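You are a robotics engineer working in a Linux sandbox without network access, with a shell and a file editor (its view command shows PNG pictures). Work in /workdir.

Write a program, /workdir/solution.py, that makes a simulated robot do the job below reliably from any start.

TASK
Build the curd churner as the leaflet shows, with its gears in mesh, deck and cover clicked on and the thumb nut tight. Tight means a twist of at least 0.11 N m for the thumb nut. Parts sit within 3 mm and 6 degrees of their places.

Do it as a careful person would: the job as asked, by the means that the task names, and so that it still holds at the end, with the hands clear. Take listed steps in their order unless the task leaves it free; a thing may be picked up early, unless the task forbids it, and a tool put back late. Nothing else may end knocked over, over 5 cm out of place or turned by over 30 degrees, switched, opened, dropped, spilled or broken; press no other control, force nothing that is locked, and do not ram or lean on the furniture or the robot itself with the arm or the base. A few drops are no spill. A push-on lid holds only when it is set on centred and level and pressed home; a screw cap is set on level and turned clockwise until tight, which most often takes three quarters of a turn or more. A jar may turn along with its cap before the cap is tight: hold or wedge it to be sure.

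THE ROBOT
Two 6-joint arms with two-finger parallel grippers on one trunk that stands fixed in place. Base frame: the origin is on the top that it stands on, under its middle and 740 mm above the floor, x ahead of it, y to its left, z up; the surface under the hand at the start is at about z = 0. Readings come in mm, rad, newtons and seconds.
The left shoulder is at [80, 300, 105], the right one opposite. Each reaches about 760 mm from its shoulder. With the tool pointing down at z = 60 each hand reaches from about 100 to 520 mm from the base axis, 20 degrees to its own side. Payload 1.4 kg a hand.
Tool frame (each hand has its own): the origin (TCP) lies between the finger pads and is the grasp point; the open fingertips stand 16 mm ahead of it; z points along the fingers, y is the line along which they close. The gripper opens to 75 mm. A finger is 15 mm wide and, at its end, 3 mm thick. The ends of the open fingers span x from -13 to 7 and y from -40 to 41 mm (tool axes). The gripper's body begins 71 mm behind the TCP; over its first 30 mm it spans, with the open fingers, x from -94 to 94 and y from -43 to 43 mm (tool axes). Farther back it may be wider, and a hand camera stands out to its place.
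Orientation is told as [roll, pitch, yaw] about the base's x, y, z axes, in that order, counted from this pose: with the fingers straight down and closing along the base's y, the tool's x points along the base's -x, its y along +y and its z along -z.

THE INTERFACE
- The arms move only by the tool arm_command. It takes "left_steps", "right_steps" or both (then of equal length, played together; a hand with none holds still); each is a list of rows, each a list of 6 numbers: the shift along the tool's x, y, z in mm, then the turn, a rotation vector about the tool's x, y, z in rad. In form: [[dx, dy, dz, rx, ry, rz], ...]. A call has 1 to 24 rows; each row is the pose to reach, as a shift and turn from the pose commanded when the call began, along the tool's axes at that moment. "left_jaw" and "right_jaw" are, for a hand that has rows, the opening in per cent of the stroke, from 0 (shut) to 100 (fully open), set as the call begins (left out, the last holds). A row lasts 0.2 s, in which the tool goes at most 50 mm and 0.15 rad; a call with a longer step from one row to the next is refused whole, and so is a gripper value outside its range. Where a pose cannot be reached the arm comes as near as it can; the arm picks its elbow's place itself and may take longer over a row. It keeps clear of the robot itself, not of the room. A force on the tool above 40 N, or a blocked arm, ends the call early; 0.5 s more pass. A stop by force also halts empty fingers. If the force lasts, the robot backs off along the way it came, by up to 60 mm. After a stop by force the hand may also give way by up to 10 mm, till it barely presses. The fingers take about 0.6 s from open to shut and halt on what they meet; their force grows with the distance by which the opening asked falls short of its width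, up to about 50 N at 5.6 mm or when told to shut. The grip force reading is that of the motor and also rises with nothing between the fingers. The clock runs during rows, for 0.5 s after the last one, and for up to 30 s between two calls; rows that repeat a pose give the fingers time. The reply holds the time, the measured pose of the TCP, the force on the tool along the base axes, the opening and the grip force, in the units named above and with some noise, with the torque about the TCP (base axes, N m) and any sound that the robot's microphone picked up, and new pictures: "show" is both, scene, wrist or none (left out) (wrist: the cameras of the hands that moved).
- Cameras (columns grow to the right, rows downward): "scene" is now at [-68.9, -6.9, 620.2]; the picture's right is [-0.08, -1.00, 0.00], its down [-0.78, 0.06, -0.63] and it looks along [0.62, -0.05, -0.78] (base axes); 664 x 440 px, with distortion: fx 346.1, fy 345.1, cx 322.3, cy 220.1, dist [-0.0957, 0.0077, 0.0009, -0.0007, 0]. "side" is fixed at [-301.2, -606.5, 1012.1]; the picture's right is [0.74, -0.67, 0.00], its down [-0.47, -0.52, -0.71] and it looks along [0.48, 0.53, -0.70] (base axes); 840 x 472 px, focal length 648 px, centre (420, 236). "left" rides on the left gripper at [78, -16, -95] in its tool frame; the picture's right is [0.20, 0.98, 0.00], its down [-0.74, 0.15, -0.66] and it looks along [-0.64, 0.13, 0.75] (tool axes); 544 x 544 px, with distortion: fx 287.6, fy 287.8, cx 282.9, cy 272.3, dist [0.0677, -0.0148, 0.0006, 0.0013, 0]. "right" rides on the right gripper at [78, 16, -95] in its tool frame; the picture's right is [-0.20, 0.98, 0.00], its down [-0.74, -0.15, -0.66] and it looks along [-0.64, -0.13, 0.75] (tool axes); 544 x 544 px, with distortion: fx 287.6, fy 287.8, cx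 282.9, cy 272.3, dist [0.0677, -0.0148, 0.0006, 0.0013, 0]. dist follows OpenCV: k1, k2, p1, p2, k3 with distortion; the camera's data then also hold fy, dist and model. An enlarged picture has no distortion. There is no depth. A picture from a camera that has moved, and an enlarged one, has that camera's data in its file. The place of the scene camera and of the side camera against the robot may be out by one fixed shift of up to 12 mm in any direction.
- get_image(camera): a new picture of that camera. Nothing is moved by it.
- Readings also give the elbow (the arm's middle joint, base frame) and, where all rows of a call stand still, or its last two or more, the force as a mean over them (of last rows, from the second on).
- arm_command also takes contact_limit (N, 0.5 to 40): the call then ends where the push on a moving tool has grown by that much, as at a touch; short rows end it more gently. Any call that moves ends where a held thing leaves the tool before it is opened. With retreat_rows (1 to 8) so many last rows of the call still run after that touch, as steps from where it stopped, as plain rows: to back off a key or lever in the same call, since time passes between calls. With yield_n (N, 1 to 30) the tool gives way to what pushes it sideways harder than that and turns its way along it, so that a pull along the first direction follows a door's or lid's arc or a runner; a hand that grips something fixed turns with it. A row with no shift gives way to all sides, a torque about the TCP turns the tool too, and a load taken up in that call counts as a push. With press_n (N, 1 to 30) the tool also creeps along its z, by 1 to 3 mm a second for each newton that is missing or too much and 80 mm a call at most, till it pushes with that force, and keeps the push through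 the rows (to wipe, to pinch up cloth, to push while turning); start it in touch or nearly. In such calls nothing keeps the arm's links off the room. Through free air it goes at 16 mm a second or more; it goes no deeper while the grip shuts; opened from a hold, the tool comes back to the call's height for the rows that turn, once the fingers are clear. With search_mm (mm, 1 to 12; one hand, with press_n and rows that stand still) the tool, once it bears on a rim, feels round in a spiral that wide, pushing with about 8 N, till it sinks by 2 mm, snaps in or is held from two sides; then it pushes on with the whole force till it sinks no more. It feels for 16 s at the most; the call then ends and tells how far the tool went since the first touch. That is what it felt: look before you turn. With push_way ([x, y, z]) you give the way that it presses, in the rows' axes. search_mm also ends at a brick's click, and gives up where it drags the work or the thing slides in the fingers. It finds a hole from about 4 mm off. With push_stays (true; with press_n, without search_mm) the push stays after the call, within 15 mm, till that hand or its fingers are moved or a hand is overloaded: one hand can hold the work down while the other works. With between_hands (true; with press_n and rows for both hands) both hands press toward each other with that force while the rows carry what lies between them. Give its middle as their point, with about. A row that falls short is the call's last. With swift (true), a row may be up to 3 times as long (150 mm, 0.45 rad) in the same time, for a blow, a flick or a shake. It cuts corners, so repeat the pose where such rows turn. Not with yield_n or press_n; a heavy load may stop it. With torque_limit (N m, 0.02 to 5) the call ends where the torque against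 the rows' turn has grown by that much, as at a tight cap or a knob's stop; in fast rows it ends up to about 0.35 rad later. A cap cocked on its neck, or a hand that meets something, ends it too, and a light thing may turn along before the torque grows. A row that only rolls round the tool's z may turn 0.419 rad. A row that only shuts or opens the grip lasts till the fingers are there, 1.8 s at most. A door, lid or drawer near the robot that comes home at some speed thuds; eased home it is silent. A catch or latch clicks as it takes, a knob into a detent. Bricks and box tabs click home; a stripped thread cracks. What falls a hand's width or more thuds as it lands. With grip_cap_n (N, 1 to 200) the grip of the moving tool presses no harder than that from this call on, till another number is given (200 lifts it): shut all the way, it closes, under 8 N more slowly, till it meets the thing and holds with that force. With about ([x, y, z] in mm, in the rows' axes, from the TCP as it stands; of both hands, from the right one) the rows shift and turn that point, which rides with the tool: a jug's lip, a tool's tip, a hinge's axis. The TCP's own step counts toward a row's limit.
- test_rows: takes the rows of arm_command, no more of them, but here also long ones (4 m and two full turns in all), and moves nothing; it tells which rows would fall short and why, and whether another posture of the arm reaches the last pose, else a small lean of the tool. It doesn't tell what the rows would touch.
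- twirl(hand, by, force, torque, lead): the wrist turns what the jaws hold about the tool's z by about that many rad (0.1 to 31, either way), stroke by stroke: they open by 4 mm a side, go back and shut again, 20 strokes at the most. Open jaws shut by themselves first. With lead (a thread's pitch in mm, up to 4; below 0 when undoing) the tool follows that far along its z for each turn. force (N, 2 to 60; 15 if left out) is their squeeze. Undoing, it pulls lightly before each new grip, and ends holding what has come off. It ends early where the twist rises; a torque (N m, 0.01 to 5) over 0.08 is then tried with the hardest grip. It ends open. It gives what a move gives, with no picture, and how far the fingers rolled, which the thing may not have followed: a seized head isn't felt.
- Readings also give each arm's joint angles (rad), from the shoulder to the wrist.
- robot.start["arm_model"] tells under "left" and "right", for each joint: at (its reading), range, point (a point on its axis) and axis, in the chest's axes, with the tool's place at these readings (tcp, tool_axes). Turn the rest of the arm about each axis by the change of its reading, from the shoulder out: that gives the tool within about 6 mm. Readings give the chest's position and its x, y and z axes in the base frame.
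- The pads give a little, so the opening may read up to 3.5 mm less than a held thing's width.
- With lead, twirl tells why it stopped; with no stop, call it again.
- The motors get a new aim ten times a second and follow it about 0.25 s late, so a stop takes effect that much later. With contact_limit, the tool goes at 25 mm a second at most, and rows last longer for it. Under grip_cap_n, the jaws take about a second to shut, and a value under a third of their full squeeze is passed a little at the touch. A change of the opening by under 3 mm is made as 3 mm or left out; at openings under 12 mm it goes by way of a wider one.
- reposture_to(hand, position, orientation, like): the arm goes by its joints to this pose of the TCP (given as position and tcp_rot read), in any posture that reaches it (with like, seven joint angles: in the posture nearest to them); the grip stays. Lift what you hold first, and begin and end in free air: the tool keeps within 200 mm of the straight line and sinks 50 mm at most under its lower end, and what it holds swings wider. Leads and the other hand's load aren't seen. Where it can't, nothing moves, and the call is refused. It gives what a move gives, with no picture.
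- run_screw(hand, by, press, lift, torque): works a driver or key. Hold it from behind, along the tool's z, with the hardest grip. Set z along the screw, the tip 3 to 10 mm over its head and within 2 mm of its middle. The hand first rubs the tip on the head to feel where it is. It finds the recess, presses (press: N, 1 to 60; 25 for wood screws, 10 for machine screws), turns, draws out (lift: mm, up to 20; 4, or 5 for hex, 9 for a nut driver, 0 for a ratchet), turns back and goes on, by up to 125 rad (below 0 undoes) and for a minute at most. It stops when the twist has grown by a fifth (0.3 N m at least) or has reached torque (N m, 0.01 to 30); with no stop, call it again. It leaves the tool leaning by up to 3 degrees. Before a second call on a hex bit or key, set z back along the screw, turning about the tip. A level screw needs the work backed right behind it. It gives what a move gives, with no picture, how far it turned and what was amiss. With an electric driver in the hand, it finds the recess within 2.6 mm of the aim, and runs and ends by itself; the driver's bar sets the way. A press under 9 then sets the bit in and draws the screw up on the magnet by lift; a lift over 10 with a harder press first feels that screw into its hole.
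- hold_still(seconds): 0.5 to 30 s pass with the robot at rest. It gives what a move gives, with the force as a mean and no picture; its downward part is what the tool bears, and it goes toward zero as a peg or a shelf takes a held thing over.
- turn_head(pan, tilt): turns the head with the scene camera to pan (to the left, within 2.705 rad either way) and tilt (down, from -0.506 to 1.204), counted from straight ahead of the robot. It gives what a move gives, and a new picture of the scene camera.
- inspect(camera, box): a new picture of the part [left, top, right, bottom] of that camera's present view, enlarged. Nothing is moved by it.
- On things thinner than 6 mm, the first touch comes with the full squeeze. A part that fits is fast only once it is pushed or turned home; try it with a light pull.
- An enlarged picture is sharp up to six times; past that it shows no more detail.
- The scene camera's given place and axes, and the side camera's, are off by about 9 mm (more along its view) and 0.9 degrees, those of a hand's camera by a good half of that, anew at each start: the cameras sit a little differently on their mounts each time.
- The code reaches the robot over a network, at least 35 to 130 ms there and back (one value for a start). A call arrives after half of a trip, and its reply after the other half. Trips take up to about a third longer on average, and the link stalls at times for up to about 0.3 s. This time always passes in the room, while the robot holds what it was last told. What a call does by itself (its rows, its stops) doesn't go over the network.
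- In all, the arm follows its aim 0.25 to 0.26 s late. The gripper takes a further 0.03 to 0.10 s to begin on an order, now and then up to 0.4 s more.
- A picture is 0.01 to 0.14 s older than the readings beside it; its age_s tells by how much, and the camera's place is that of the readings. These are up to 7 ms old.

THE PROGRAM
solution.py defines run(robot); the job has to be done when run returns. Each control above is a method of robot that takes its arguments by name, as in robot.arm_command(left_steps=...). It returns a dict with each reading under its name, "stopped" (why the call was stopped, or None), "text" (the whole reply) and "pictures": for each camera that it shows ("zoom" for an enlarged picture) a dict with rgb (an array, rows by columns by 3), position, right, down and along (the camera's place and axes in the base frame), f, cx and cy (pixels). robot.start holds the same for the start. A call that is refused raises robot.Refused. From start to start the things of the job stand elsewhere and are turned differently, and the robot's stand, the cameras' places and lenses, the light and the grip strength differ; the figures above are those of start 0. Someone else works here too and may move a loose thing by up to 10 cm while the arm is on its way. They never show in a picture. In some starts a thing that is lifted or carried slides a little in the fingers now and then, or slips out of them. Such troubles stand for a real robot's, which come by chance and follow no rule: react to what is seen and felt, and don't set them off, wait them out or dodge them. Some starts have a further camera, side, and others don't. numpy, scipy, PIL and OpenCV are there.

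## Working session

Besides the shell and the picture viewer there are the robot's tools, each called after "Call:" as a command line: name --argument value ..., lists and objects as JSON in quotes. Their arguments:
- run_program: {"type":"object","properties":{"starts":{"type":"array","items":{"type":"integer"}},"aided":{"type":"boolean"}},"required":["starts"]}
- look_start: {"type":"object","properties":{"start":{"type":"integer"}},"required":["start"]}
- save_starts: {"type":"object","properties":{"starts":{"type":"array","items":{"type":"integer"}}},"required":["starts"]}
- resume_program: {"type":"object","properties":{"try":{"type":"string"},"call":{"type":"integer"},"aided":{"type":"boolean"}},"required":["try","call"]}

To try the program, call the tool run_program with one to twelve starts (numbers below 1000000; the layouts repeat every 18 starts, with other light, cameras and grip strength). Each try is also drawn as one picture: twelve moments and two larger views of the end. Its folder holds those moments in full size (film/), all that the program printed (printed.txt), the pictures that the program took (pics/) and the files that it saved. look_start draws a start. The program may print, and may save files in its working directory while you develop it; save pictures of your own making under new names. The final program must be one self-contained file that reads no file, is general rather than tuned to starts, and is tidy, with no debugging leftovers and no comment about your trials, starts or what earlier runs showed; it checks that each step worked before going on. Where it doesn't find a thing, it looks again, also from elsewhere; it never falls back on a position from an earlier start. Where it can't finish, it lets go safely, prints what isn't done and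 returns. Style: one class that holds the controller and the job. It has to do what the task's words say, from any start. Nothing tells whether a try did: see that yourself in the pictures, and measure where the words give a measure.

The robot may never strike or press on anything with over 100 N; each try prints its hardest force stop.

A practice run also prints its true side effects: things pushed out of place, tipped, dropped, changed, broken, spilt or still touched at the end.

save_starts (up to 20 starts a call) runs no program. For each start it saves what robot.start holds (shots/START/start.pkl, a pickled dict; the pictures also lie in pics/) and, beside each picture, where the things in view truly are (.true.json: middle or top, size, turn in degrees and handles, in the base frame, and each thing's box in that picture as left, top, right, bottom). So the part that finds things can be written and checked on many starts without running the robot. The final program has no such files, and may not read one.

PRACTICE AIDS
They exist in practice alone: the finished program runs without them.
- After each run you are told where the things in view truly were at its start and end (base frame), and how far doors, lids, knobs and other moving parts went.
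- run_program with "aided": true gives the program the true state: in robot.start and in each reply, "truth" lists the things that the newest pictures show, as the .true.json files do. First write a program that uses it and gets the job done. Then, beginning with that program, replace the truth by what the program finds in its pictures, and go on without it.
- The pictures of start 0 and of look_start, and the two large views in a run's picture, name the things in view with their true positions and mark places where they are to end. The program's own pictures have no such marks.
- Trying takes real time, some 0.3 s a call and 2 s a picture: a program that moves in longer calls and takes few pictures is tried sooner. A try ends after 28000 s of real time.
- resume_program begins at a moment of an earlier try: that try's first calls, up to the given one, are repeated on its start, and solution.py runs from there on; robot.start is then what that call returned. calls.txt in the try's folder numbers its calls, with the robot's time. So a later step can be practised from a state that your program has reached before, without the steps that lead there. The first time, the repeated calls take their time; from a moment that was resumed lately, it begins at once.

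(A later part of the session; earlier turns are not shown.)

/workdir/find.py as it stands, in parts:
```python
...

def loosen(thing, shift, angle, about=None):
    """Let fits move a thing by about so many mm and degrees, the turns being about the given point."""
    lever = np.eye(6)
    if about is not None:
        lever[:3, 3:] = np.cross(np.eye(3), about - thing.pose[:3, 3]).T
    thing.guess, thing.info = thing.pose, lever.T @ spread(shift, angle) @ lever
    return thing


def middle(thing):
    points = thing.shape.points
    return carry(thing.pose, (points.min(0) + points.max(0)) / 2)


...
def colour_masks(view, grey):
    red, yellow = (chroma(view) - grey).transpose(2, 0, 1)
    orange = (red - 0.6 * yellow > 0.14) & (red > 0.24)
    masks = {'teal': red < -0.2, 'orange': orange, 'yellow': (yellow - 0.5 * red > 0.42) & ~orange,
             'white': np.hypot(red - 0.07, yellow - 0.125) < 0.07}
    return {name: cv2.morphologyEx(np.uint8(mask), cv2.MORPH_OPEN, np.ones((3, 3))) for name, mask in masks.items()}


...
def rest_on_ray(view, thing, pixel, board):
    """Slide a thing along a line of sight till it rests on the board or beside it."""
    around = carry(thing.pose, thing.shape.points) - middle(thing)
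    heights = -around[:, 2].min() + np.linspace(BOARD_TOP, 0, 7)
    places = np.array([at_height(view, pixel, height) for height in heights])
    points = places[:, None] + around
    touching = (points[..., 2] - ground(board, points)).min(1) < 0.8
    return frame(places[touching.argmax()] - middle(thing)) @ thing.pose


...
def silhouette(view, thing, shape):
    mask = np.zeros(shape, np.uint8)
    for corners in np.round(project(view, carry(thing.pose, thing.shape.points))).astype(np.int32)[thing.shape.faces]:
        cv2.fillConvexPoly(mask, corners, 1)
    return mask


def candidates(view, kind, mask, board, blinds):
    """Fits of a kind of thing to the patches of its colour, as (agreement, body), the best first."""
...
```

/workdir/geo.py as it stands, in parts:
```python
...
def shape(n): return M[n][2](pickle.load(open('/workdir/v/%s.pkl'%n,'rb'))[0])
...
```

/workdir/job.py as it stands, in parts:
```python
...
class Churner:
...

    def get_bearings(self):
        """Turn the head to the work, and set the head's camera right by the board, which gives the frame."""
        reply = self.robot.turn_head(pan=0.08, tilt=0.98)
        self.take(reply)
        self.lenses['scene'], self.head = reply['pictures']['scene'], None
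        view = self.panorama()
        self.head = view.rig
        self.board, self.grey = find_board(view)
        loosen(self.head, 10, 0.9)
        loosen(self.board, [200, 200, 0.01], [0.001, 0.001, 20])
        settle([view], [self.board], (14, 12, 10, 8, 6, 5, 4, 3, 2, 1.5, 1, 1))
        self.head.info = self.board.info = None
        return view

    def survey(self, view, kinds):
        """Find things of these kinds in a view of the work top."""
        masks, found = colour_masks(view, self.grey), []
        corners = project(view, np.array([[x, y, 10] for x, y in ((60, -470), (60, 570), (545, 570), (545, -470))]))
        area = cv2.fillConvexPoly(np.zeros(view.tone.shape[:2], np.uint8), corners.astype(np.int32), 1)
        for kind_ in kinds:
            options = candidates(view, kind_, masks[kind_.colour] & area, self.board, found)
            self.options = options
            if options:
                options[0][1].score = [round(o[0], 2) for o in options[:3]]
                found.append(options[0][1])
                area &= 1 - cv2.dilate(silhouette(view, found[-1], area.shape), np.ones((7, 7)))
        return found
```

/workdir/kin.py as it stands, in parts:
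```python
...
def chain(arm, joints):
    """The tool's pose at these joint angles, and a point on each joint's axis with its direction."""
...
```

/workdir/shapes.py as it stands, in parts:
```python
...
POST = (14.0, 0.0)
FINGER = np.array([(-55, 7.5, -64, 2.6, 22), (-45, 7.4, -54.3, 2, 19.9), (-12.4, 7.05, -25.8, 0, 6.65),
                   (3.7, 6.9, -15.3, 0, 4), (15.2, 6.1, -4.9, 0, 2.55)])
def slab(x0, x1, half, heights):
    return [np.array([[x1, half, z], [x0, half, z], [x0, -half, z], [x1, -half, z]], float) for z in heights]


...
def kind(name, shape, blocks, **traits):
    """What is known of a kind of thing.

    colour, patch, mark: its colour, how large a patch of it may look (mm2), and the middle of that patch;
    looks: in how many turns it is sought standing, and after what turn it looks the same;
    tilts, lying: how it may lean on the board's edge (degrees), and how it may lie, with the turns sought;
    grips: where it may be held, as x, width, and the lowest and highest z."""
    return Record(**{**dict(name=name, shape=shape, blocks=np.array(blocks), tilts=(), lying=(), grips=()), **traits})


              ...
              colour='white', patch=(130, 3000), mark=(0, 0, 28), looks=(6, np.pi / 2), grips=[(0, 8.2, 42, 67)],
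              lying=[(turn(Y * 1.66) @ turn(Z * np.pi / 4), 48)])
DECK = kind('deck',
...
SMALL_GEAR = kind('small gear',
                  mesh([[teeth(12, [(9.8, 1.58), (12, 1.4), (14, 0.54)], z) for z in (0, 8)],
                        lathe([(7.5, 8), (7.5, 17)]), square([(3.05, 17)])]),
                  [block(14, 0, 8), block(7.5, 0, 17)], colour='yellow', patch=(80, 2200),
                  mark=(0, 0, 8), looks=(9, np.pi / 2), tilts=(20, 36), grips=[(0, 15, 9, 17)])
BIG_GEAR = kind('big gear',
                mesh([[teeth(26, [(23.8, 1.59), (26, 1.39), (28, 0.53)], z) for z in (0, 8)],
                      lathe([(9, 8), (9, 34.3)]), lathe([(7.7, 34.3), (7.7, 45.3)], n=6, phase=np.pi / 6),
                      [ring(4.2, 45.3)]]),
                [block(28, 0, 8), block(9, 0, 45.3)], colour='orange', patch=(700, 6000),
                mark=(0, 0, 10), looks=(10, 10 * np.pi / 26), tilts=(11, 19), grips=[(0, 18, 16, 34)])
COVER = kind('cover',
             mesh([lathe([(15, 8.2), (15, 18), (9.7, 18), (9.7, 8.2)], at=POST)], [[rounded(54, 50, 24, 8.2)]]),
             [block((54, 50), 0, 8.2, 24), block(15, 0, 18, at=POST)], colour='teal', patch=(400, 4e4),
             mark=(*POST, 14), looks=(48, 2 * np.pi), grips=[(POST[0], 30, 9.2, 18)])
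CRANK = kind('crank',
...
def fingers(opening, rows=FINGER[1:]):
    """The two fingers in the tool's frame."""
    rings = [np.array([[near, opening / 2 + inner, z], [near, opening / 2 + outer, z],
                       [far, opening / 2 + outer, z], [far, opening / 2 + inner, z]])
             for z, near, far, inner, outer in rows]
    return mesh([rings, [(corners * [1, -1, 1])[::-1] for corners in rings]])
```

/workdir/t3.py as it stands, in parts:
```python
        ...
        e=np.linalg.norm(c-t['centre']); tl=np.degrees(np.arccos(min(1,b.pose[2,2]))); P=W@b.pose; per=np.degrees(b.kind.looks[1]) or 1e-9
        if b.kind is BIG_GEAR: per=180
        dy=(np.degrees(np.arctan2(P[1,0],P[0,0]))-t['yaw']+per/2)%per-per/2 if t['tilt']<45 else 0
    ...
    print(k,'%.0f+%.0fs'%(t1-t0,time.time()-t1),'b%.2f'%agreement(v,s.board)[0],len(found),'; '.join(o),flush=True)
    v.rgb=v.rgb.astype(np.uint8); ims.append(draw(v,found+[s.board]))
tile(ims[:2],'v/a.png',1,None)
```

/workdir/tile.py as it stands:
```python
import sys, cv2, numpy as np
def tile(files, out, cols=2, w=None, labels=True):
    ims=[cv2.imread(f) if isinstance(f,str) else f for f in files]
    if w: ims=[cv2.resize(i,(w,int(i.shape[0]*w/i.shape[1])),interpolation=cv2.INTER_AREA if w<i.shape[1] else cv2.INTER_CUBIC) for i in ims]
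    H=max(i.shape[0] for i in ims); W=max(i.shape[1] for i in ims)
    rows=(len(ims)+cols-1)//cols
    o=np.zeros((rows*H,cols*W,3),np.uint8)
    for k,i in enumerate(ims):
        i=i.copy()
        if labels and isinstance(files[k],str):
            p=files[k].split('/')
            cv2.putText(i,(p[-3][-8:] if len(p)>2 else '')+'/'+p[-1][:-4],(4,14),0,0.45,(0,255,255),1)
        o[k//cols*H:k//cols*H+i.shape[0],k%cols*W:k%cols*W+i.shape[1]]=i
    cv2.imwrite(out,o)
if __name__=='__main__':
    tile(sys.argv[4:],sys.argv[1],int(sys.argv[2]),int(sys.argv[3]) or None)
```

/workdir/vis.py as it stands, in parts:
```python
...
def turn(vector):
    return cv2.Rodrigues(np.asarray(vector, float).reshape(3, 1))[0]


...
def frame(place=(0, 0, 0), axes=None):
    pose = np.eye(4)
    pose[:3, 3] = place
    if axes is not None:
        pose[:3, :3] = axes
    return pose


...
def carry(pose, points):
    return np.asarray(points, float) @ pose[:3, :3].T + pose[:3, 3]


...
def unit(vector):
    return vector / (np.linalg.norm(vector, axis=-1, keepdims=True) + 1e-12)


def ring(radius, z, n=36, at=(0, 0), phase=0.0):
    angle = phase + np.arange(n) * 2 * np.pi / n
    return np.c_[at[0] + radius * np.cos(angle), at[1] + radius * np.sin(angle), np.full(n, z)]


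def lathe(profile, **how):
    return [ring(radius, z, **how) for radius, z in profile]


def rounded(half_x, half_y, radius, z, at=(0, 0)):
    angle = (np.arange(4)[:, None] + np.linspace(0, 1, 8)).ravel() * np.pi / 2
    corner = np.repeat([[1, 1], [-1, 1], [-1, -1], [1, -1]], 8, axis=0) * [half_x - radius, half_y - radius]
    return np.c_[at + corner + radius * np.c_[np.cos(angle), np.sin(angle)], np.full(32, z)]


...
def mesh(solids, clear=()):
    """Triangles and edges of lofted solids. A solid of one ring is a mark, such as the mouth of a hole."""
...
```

View /workdir/v/a.png

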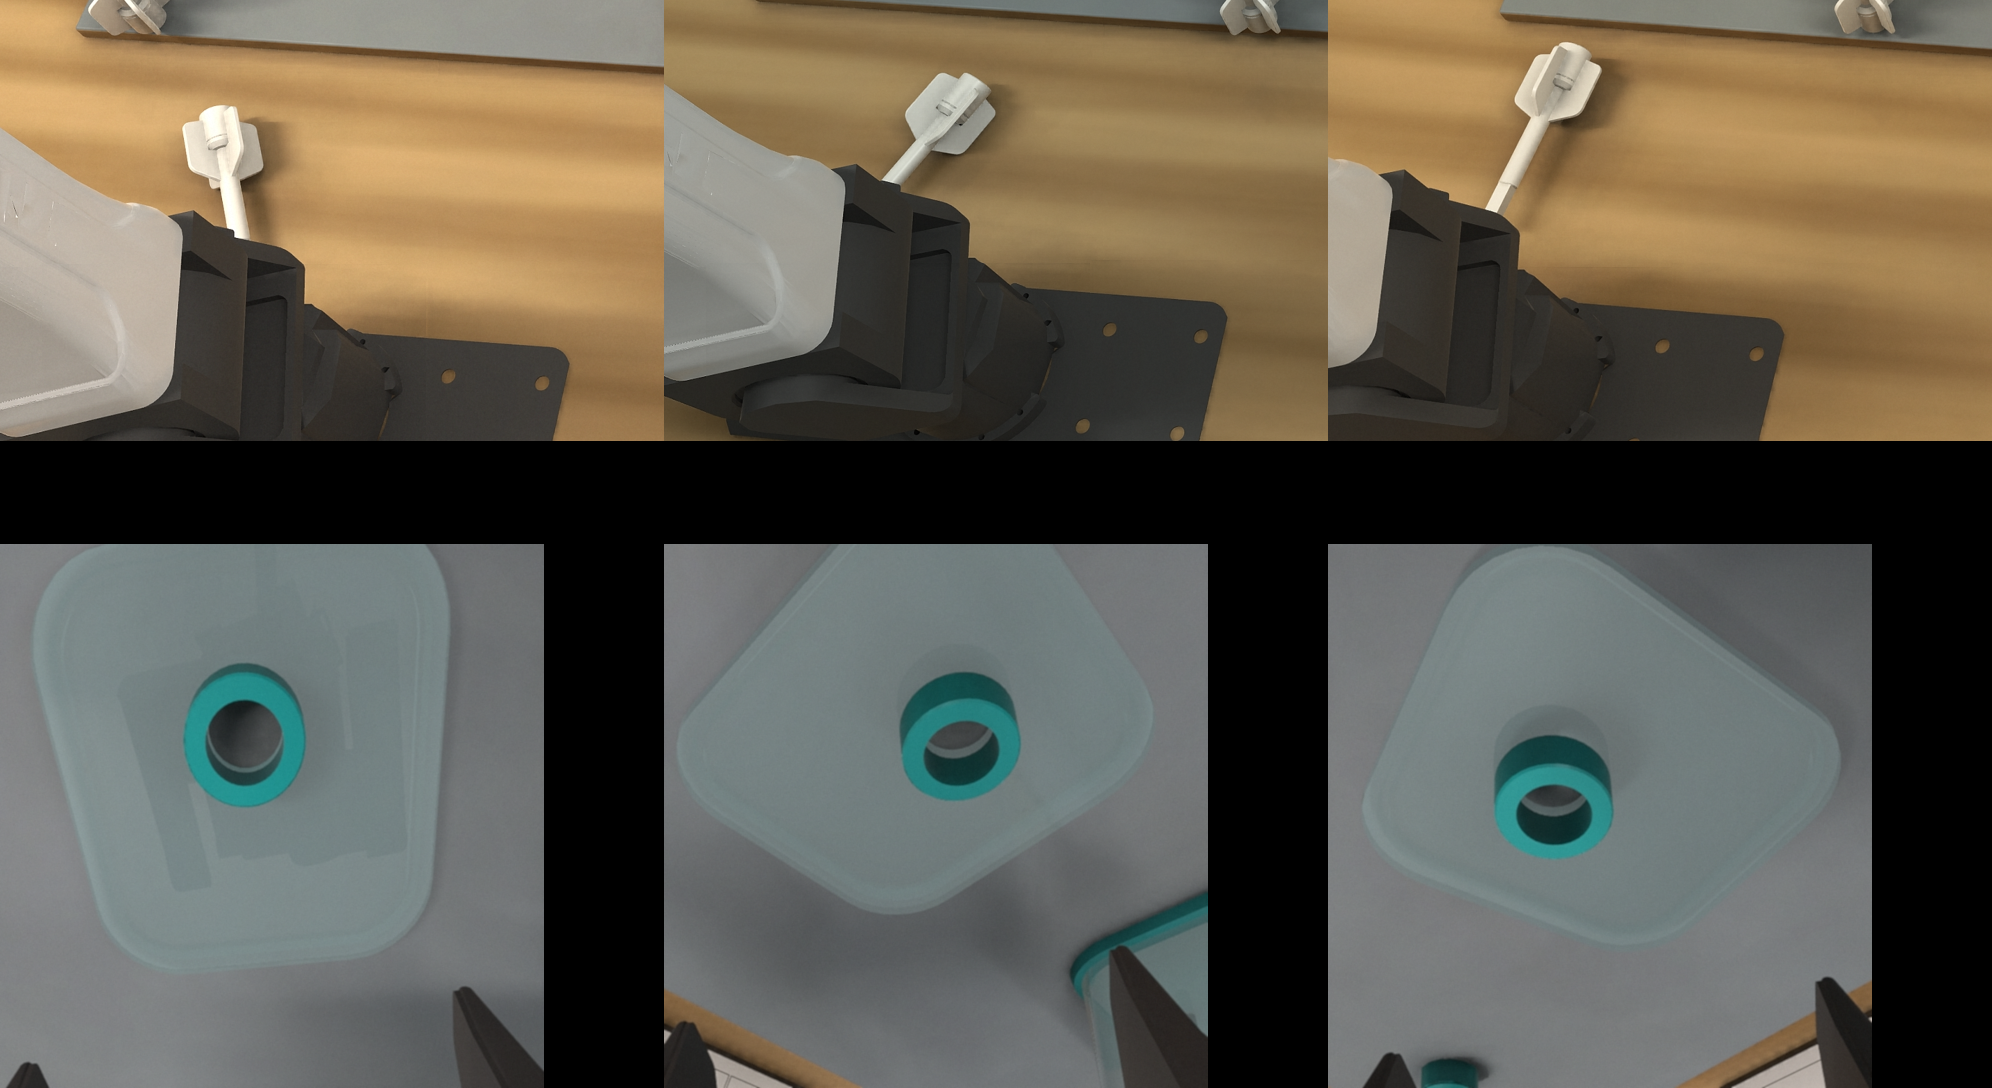

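```bash
cd /workdir; python - <<'E'
s=open('shapes.py').read()
s=s.replace("""    return Record(**{**dict(name=name, shape=shape, blocks=np.array(blocks), tilts=(), lying=(), grips=()), **traits})
""","""    usual = dict(name=name, shape=shape, blocks=np.array(blocks), hull=shape.points, tilts=(), lying=(), grips=())
    return Record(**{**usual, **traits})
""")
s=s.replace("[[rounded(54, 50, 24, 8.2)]]),","\n                  [[rounded(54, 50, 24, z) for z in (5.2, 8.2)]]),")
s=s.replace("mark=(*POST, 14), looks","hull=np.r_[rounded(51, 47, 21, 0), rounded(54, 50, 24, 8.2), ring(15, 18, at=POST)],\n             mark=(*POST, 14), looks")
s=s.replace("lying=[(turn(Y * 1.66) @ turn(Z * np.pi / 4), 48)]","lying=[(turn(Y * np.pi / 2) @ turn(Z * roll), 36) for roll in (0, np.pi / 4)]")
s+='''

def tube(start, end, radius):
    """A round rod between two points."""
    along = unit(end - start)
    across = unit(np.cross(along, X if abs(along[0]) < 0.9 else Y))
    pose = frame(start, np.c_[across, np.cross(along, across), along])
    return [carry(pose, points) for points in lathe([(radius, 0), (radius, np.linalg.norm(end - start))], n=10)]


HOUSING = mesh([slab(-94, 15, 48, (-90, -54)), tube(np.array([-44, 0, -200.0]), np.array([-44, 0, -90.0]), 42)])
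BRACKET = mesh([slab(0, 60, 22, (-135, -100)), slab(58, 98, 36, (-120, -76))])


def limbs(arm):
    """An arm's links, roughly, in the base frame."""
    tool, points, _ = chain(arm, arm.joints)
    stations = [points[0] * [1, 1, 0], points[0] + 75 * Z, *points[1:4], carry(tool, arm.wrist)]
    return mesh([tube(start - 25 * unit(end - start), end + 25 * unit(end - start), 48)
                 for start, end in zip(stations, stations[1:])])
'''
open('shapes.py','w').write(s)
s=open('find.py').read()
s=s.replace("""    points = thing.shape.points
    return carry(thing.pose, (points.min(0) + points.max(0)) / 2)""","""    return carry(thing.pose, (thing.kind.hull.min(0) + thing.kind.hull.max(0)) / 2)""")
s=s.replace("around = carry(thing.pose, thing.shape.points) - middle(thing)","around = carry(thing.pose, thing.kind.hull) - middle(thing)")
s=s.replace("""    masks = {'teal'""","""    bright = cv2.morphologyEx(cv2.GaussianBlur(view.tone[..., 0], (0, 0), 1.5), cv2.MORPH_TOPHAT, np.ones((45, 45))) > 0.25
    masks = {'teal'""").replace("'white': np.hypot(red - 0.07, yellow - 0.125) < 0.07}","'white': (np.hypot(red - 0.07, yellow - 0.125) < 0.07) | bright & (np.hypot(red, yellow) < 0.15)}")
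s=s.replace('''def loosen(''','''def blind(shape, pose=np.eye(4)):
    """Something that only hides things."""
    return Record(shape=shape, pose=pose, info=None)


def loosen(''')
open('find.py','w').write(s)
s=open('job.py').read()
s=s.replace("""        for kind_ in kinds:
            options = candidates(view, kind_, masks[kind_.colour] & area, self.board, found)""","""        arms = self.robot_blinds()
        for part in arms:
            area &= 1 - silhouette(view, part, area.shape)
        for kind_ in kinds:
            options = candidates(view, kind_, masks[kind_.colour] & area, self.board, found + arms)""")
s=s.replace('''    def get_bearings(''','''    def robot_blinds(self):
        return [part for arm in self.arms for part in
                [blind(limbs(arm))] + [blind(shape, self.tool(arm)) for shape in (fingers(arm.opening, FINGER), HOUSING, BRACKET)]]

    def get_bearings(''')
open('job.py','w').write(s)
s=open('t3.py').read()
s=s.replace("if b.kind is BIG_GEAR: per=180","if b.kind is BIG_GEAR: per=360/26\n        if b.kind is SMALL_GEAR: per=30").replace("found+[s.board]))","found+[s.board]+s.robot_blinds()))")
open('t3.py','w').write(s)
E
python t3.py
```

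```text
0 1+7s b0.87 10 dec 0.75; jar 0.67; big 0.79; cra 0.81; cov 0.63; thu 0.75; sma 0.83; sma 0.73; bea 0.76; bea 0.71
1 1+5s b0.84 10 dec 0.77; jar 0.67; big 0.85; cra 0.88; cov 0.63; thu 0.79; sma 0.85; sma 0.71; bea 0.79; bea 0.75
2 1+5s b0.84 10 dec 0.78; jar 0.67; big 0.77; cra 0.86; cov 0.69; thu 0.8; sma 0.83; sma 0.81; bea 0.75; bea 0.72
3 1+6s b0.85 10 dec 0.79; jar 0.68; big 0.82; cra 0.88; cov 0.59; thu 0.76; sma 0.83; sma 0.79; bea 0.79; bea 0.75
4 1+7s b0.87 10 dec 0.8; jar 0.66; big 0.79; cra 0.86; cov 0.6; thu 0.81; sma 0.84; sma 0.8; bea 0.72; bea 0.71
5 1+6s b0.87 10 dec 0.8; jar 0.69; big 0.78; cra 0.83; cov 0.61; thu 0.78; sma 0.82; sma 0.8; bea 0.75; bea 0.75
6 1+5s b0.84 10 dec 0.8; jar 0.66; big 0.82; cra 0.89; cov 0.62; thu 0.79; sma 0.82; sma 0.8; bea 0.78; bea 0.75
7 1+7s b0.89 10 dec 0.81; jar 0.66; big 0.83; cra 0.85; cov 0.63; thu 0.81; sma 0.87; sma 0.84; bea 0.71; bea 0.7
8 1+7s b0.88 10 dec 0.84; jar 0.65; big 0.81; cra 0.92; cov 0.63; thu 0.8; sma 0.82; sma 0.8; bea 0.79; bea 0.79
9 1+6s b0.89 10 dec 0.78; jar 0.66; big 0.84; cra 0.88; cov 0.67; thu 0.79; sma 0.87; sma 0.79; bea 0.78; bea 0.78
10 1+6s b0.86 10 dec 0.74; jar 0.67; big 0.79; cra 0.81; cov 0.63; thu 0.78; sma 0.81; sma 0.78; bea 0.79; bea 0.71
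11 1+5s b0.85 10 dec 0.79; jar 0.66; big 0.83 <[] e3 t24/18 y4>; cra 0.88; cov 0.65; thu 0.79; sma 0.86; sma 0.82; bea 0.8; bea 0.76
12 1+6s b0.85 10 dec 0.79; jar 0.68; big 0.78; cra 0.77; cov 0.6; thu 0.83; sma 0.84; sma 0.82; bea 0.78; bea 0.76
13 1+8s b0.48 10 dec 0.45 <[0.31] e8 t0/0 y-1>; jar 0.41 <[0.41, 0.25] e5 t0/0 y1>; big 0.72 <[0.22] e3 t0/0 y-0>; cra 0.85 <[] e5 t2/0 y1>; cov 0.41 <[0.28, 0.19] e10 t0/0 y3>; thu 0.71 <[0.34] e9 t0/0 y-0>; sma 0.8 <[0.79] e5 t0/0 y1>; sma 0.79 <[] e4 t24/28 y-1>; bea 0.57 <[0.52, 0.47] e5 t0/0 y-0>; bea 0.52
14 1+6s b0.88 10 dec 0.8; jar 0.65; big 0.82; cra 0.91; cov 0.69; thu 0.8; sma 0.81; sma 0.77 <[] e1 t34/39 y-0>; bea 0.78; bea 0.75
15 1+7s b0.90 10 dec 0.82; jar 0.66; big 0.8; cra 0.94; cov 0.67; thu 0.76; sma 0.83; sma 0.82; bea 0.76; bea 0.74
16 1+4s b0.87 10 dec 0.77; jar 0.65; big 0.8; cra 0.82; cov 0.61; thu 0.81; sma 0.84; sma 0.81; bea 0.8; bea 0.77
17 1+10s b0.89 10 dec 0.84; jar 0.64; big 0.82; cra 0.85; cov 0.63; thu 0.83; sma 0.86; sma 0.8; bea 0.78; bea 0.76
```

```bash
cd /workdir; python t3.py 13 11; python - <<'E'
import cv2
im=cv2.imread('/workdir/v/a.png'); print(im.shape); cv2.imwrite('/workdir/v/a.png',im[:im.shape[0]//2*3//4])
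E
```

```text
13 1+8s b0.48 10 dec 0.45 <[0.31] e8 t0/0 y-1>; jar 0.41 <[0.41, 0.25] e5 t0/0 y1>; big 0.72 <[0.22] e3 t0/0 y-0>; cra 0.85 <[] e5 t2/0 y1>; cov 0.41 <[0.28, 0.19] e10 t0/0 y3>; thu 0.71 <[0.34] e9 t0/0 y-0>; sma 0.8 <[0.79] e5 t0/0 y1>; sma 0.79 <[] e4 t24/28 y-1>; bea 0.57 <[0.52, 0.47] e5 t0/0 y-0>; bea 0.52
11 1+5s b0.85 10 dec 0.79; jar 0.66; big 0.83 <[] e3 t24/18 y4>; cra 0.88; cov 0.65; thu 0.79; sma 0.86; sma 0.82; bea 0.8; bea 0.76
(1906, 2536, 3)
```

View /workdir/v/a.png

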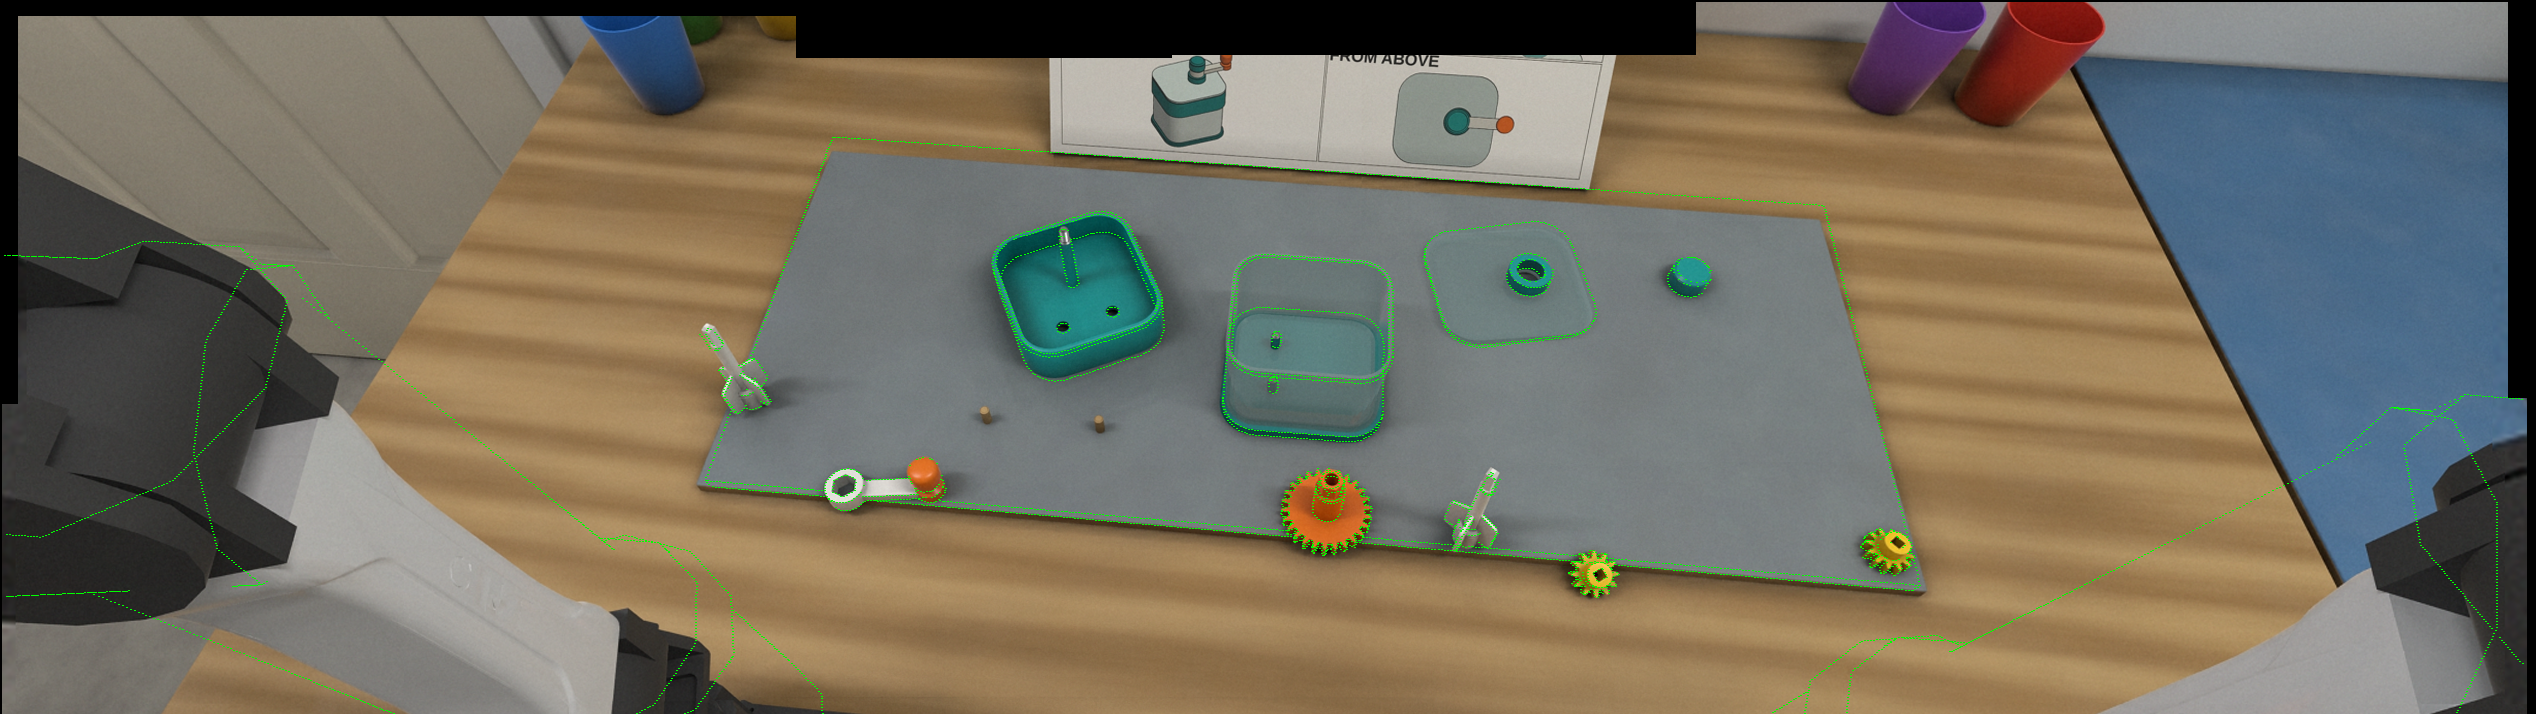

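```bash
cd /workdir && ls && wc -l *.py
```

```text
__pycache__
c1.py
c2.py
c3.py
dev.py
f1.py
f2.py
f3.py
fake.py
find.py
g1.py
geo.py
job.py
kin.py
kt.py
lib.py
pics
runs
shapes.py
shots
solution.py
start0
t1.py
t2.py
t3.py
tile.py
v
vis.py
   19 c1.py
   12 c2.py
   35 c3.py
   66 dev.py
   18 f1.py
   32 f2.py
   41 f3.py
   25 fake.py
  193 find.py
   10 g1.py
  120 geo.py
  191 job.py
  124 kin.py
    9 kt.py
   50 lib.py
  116 shapes.py
   18 solution.py
   23 t1.py
   16 t2.py
   23 t3.py
   16 tile.py
  255 vis.py
 1412 total
```

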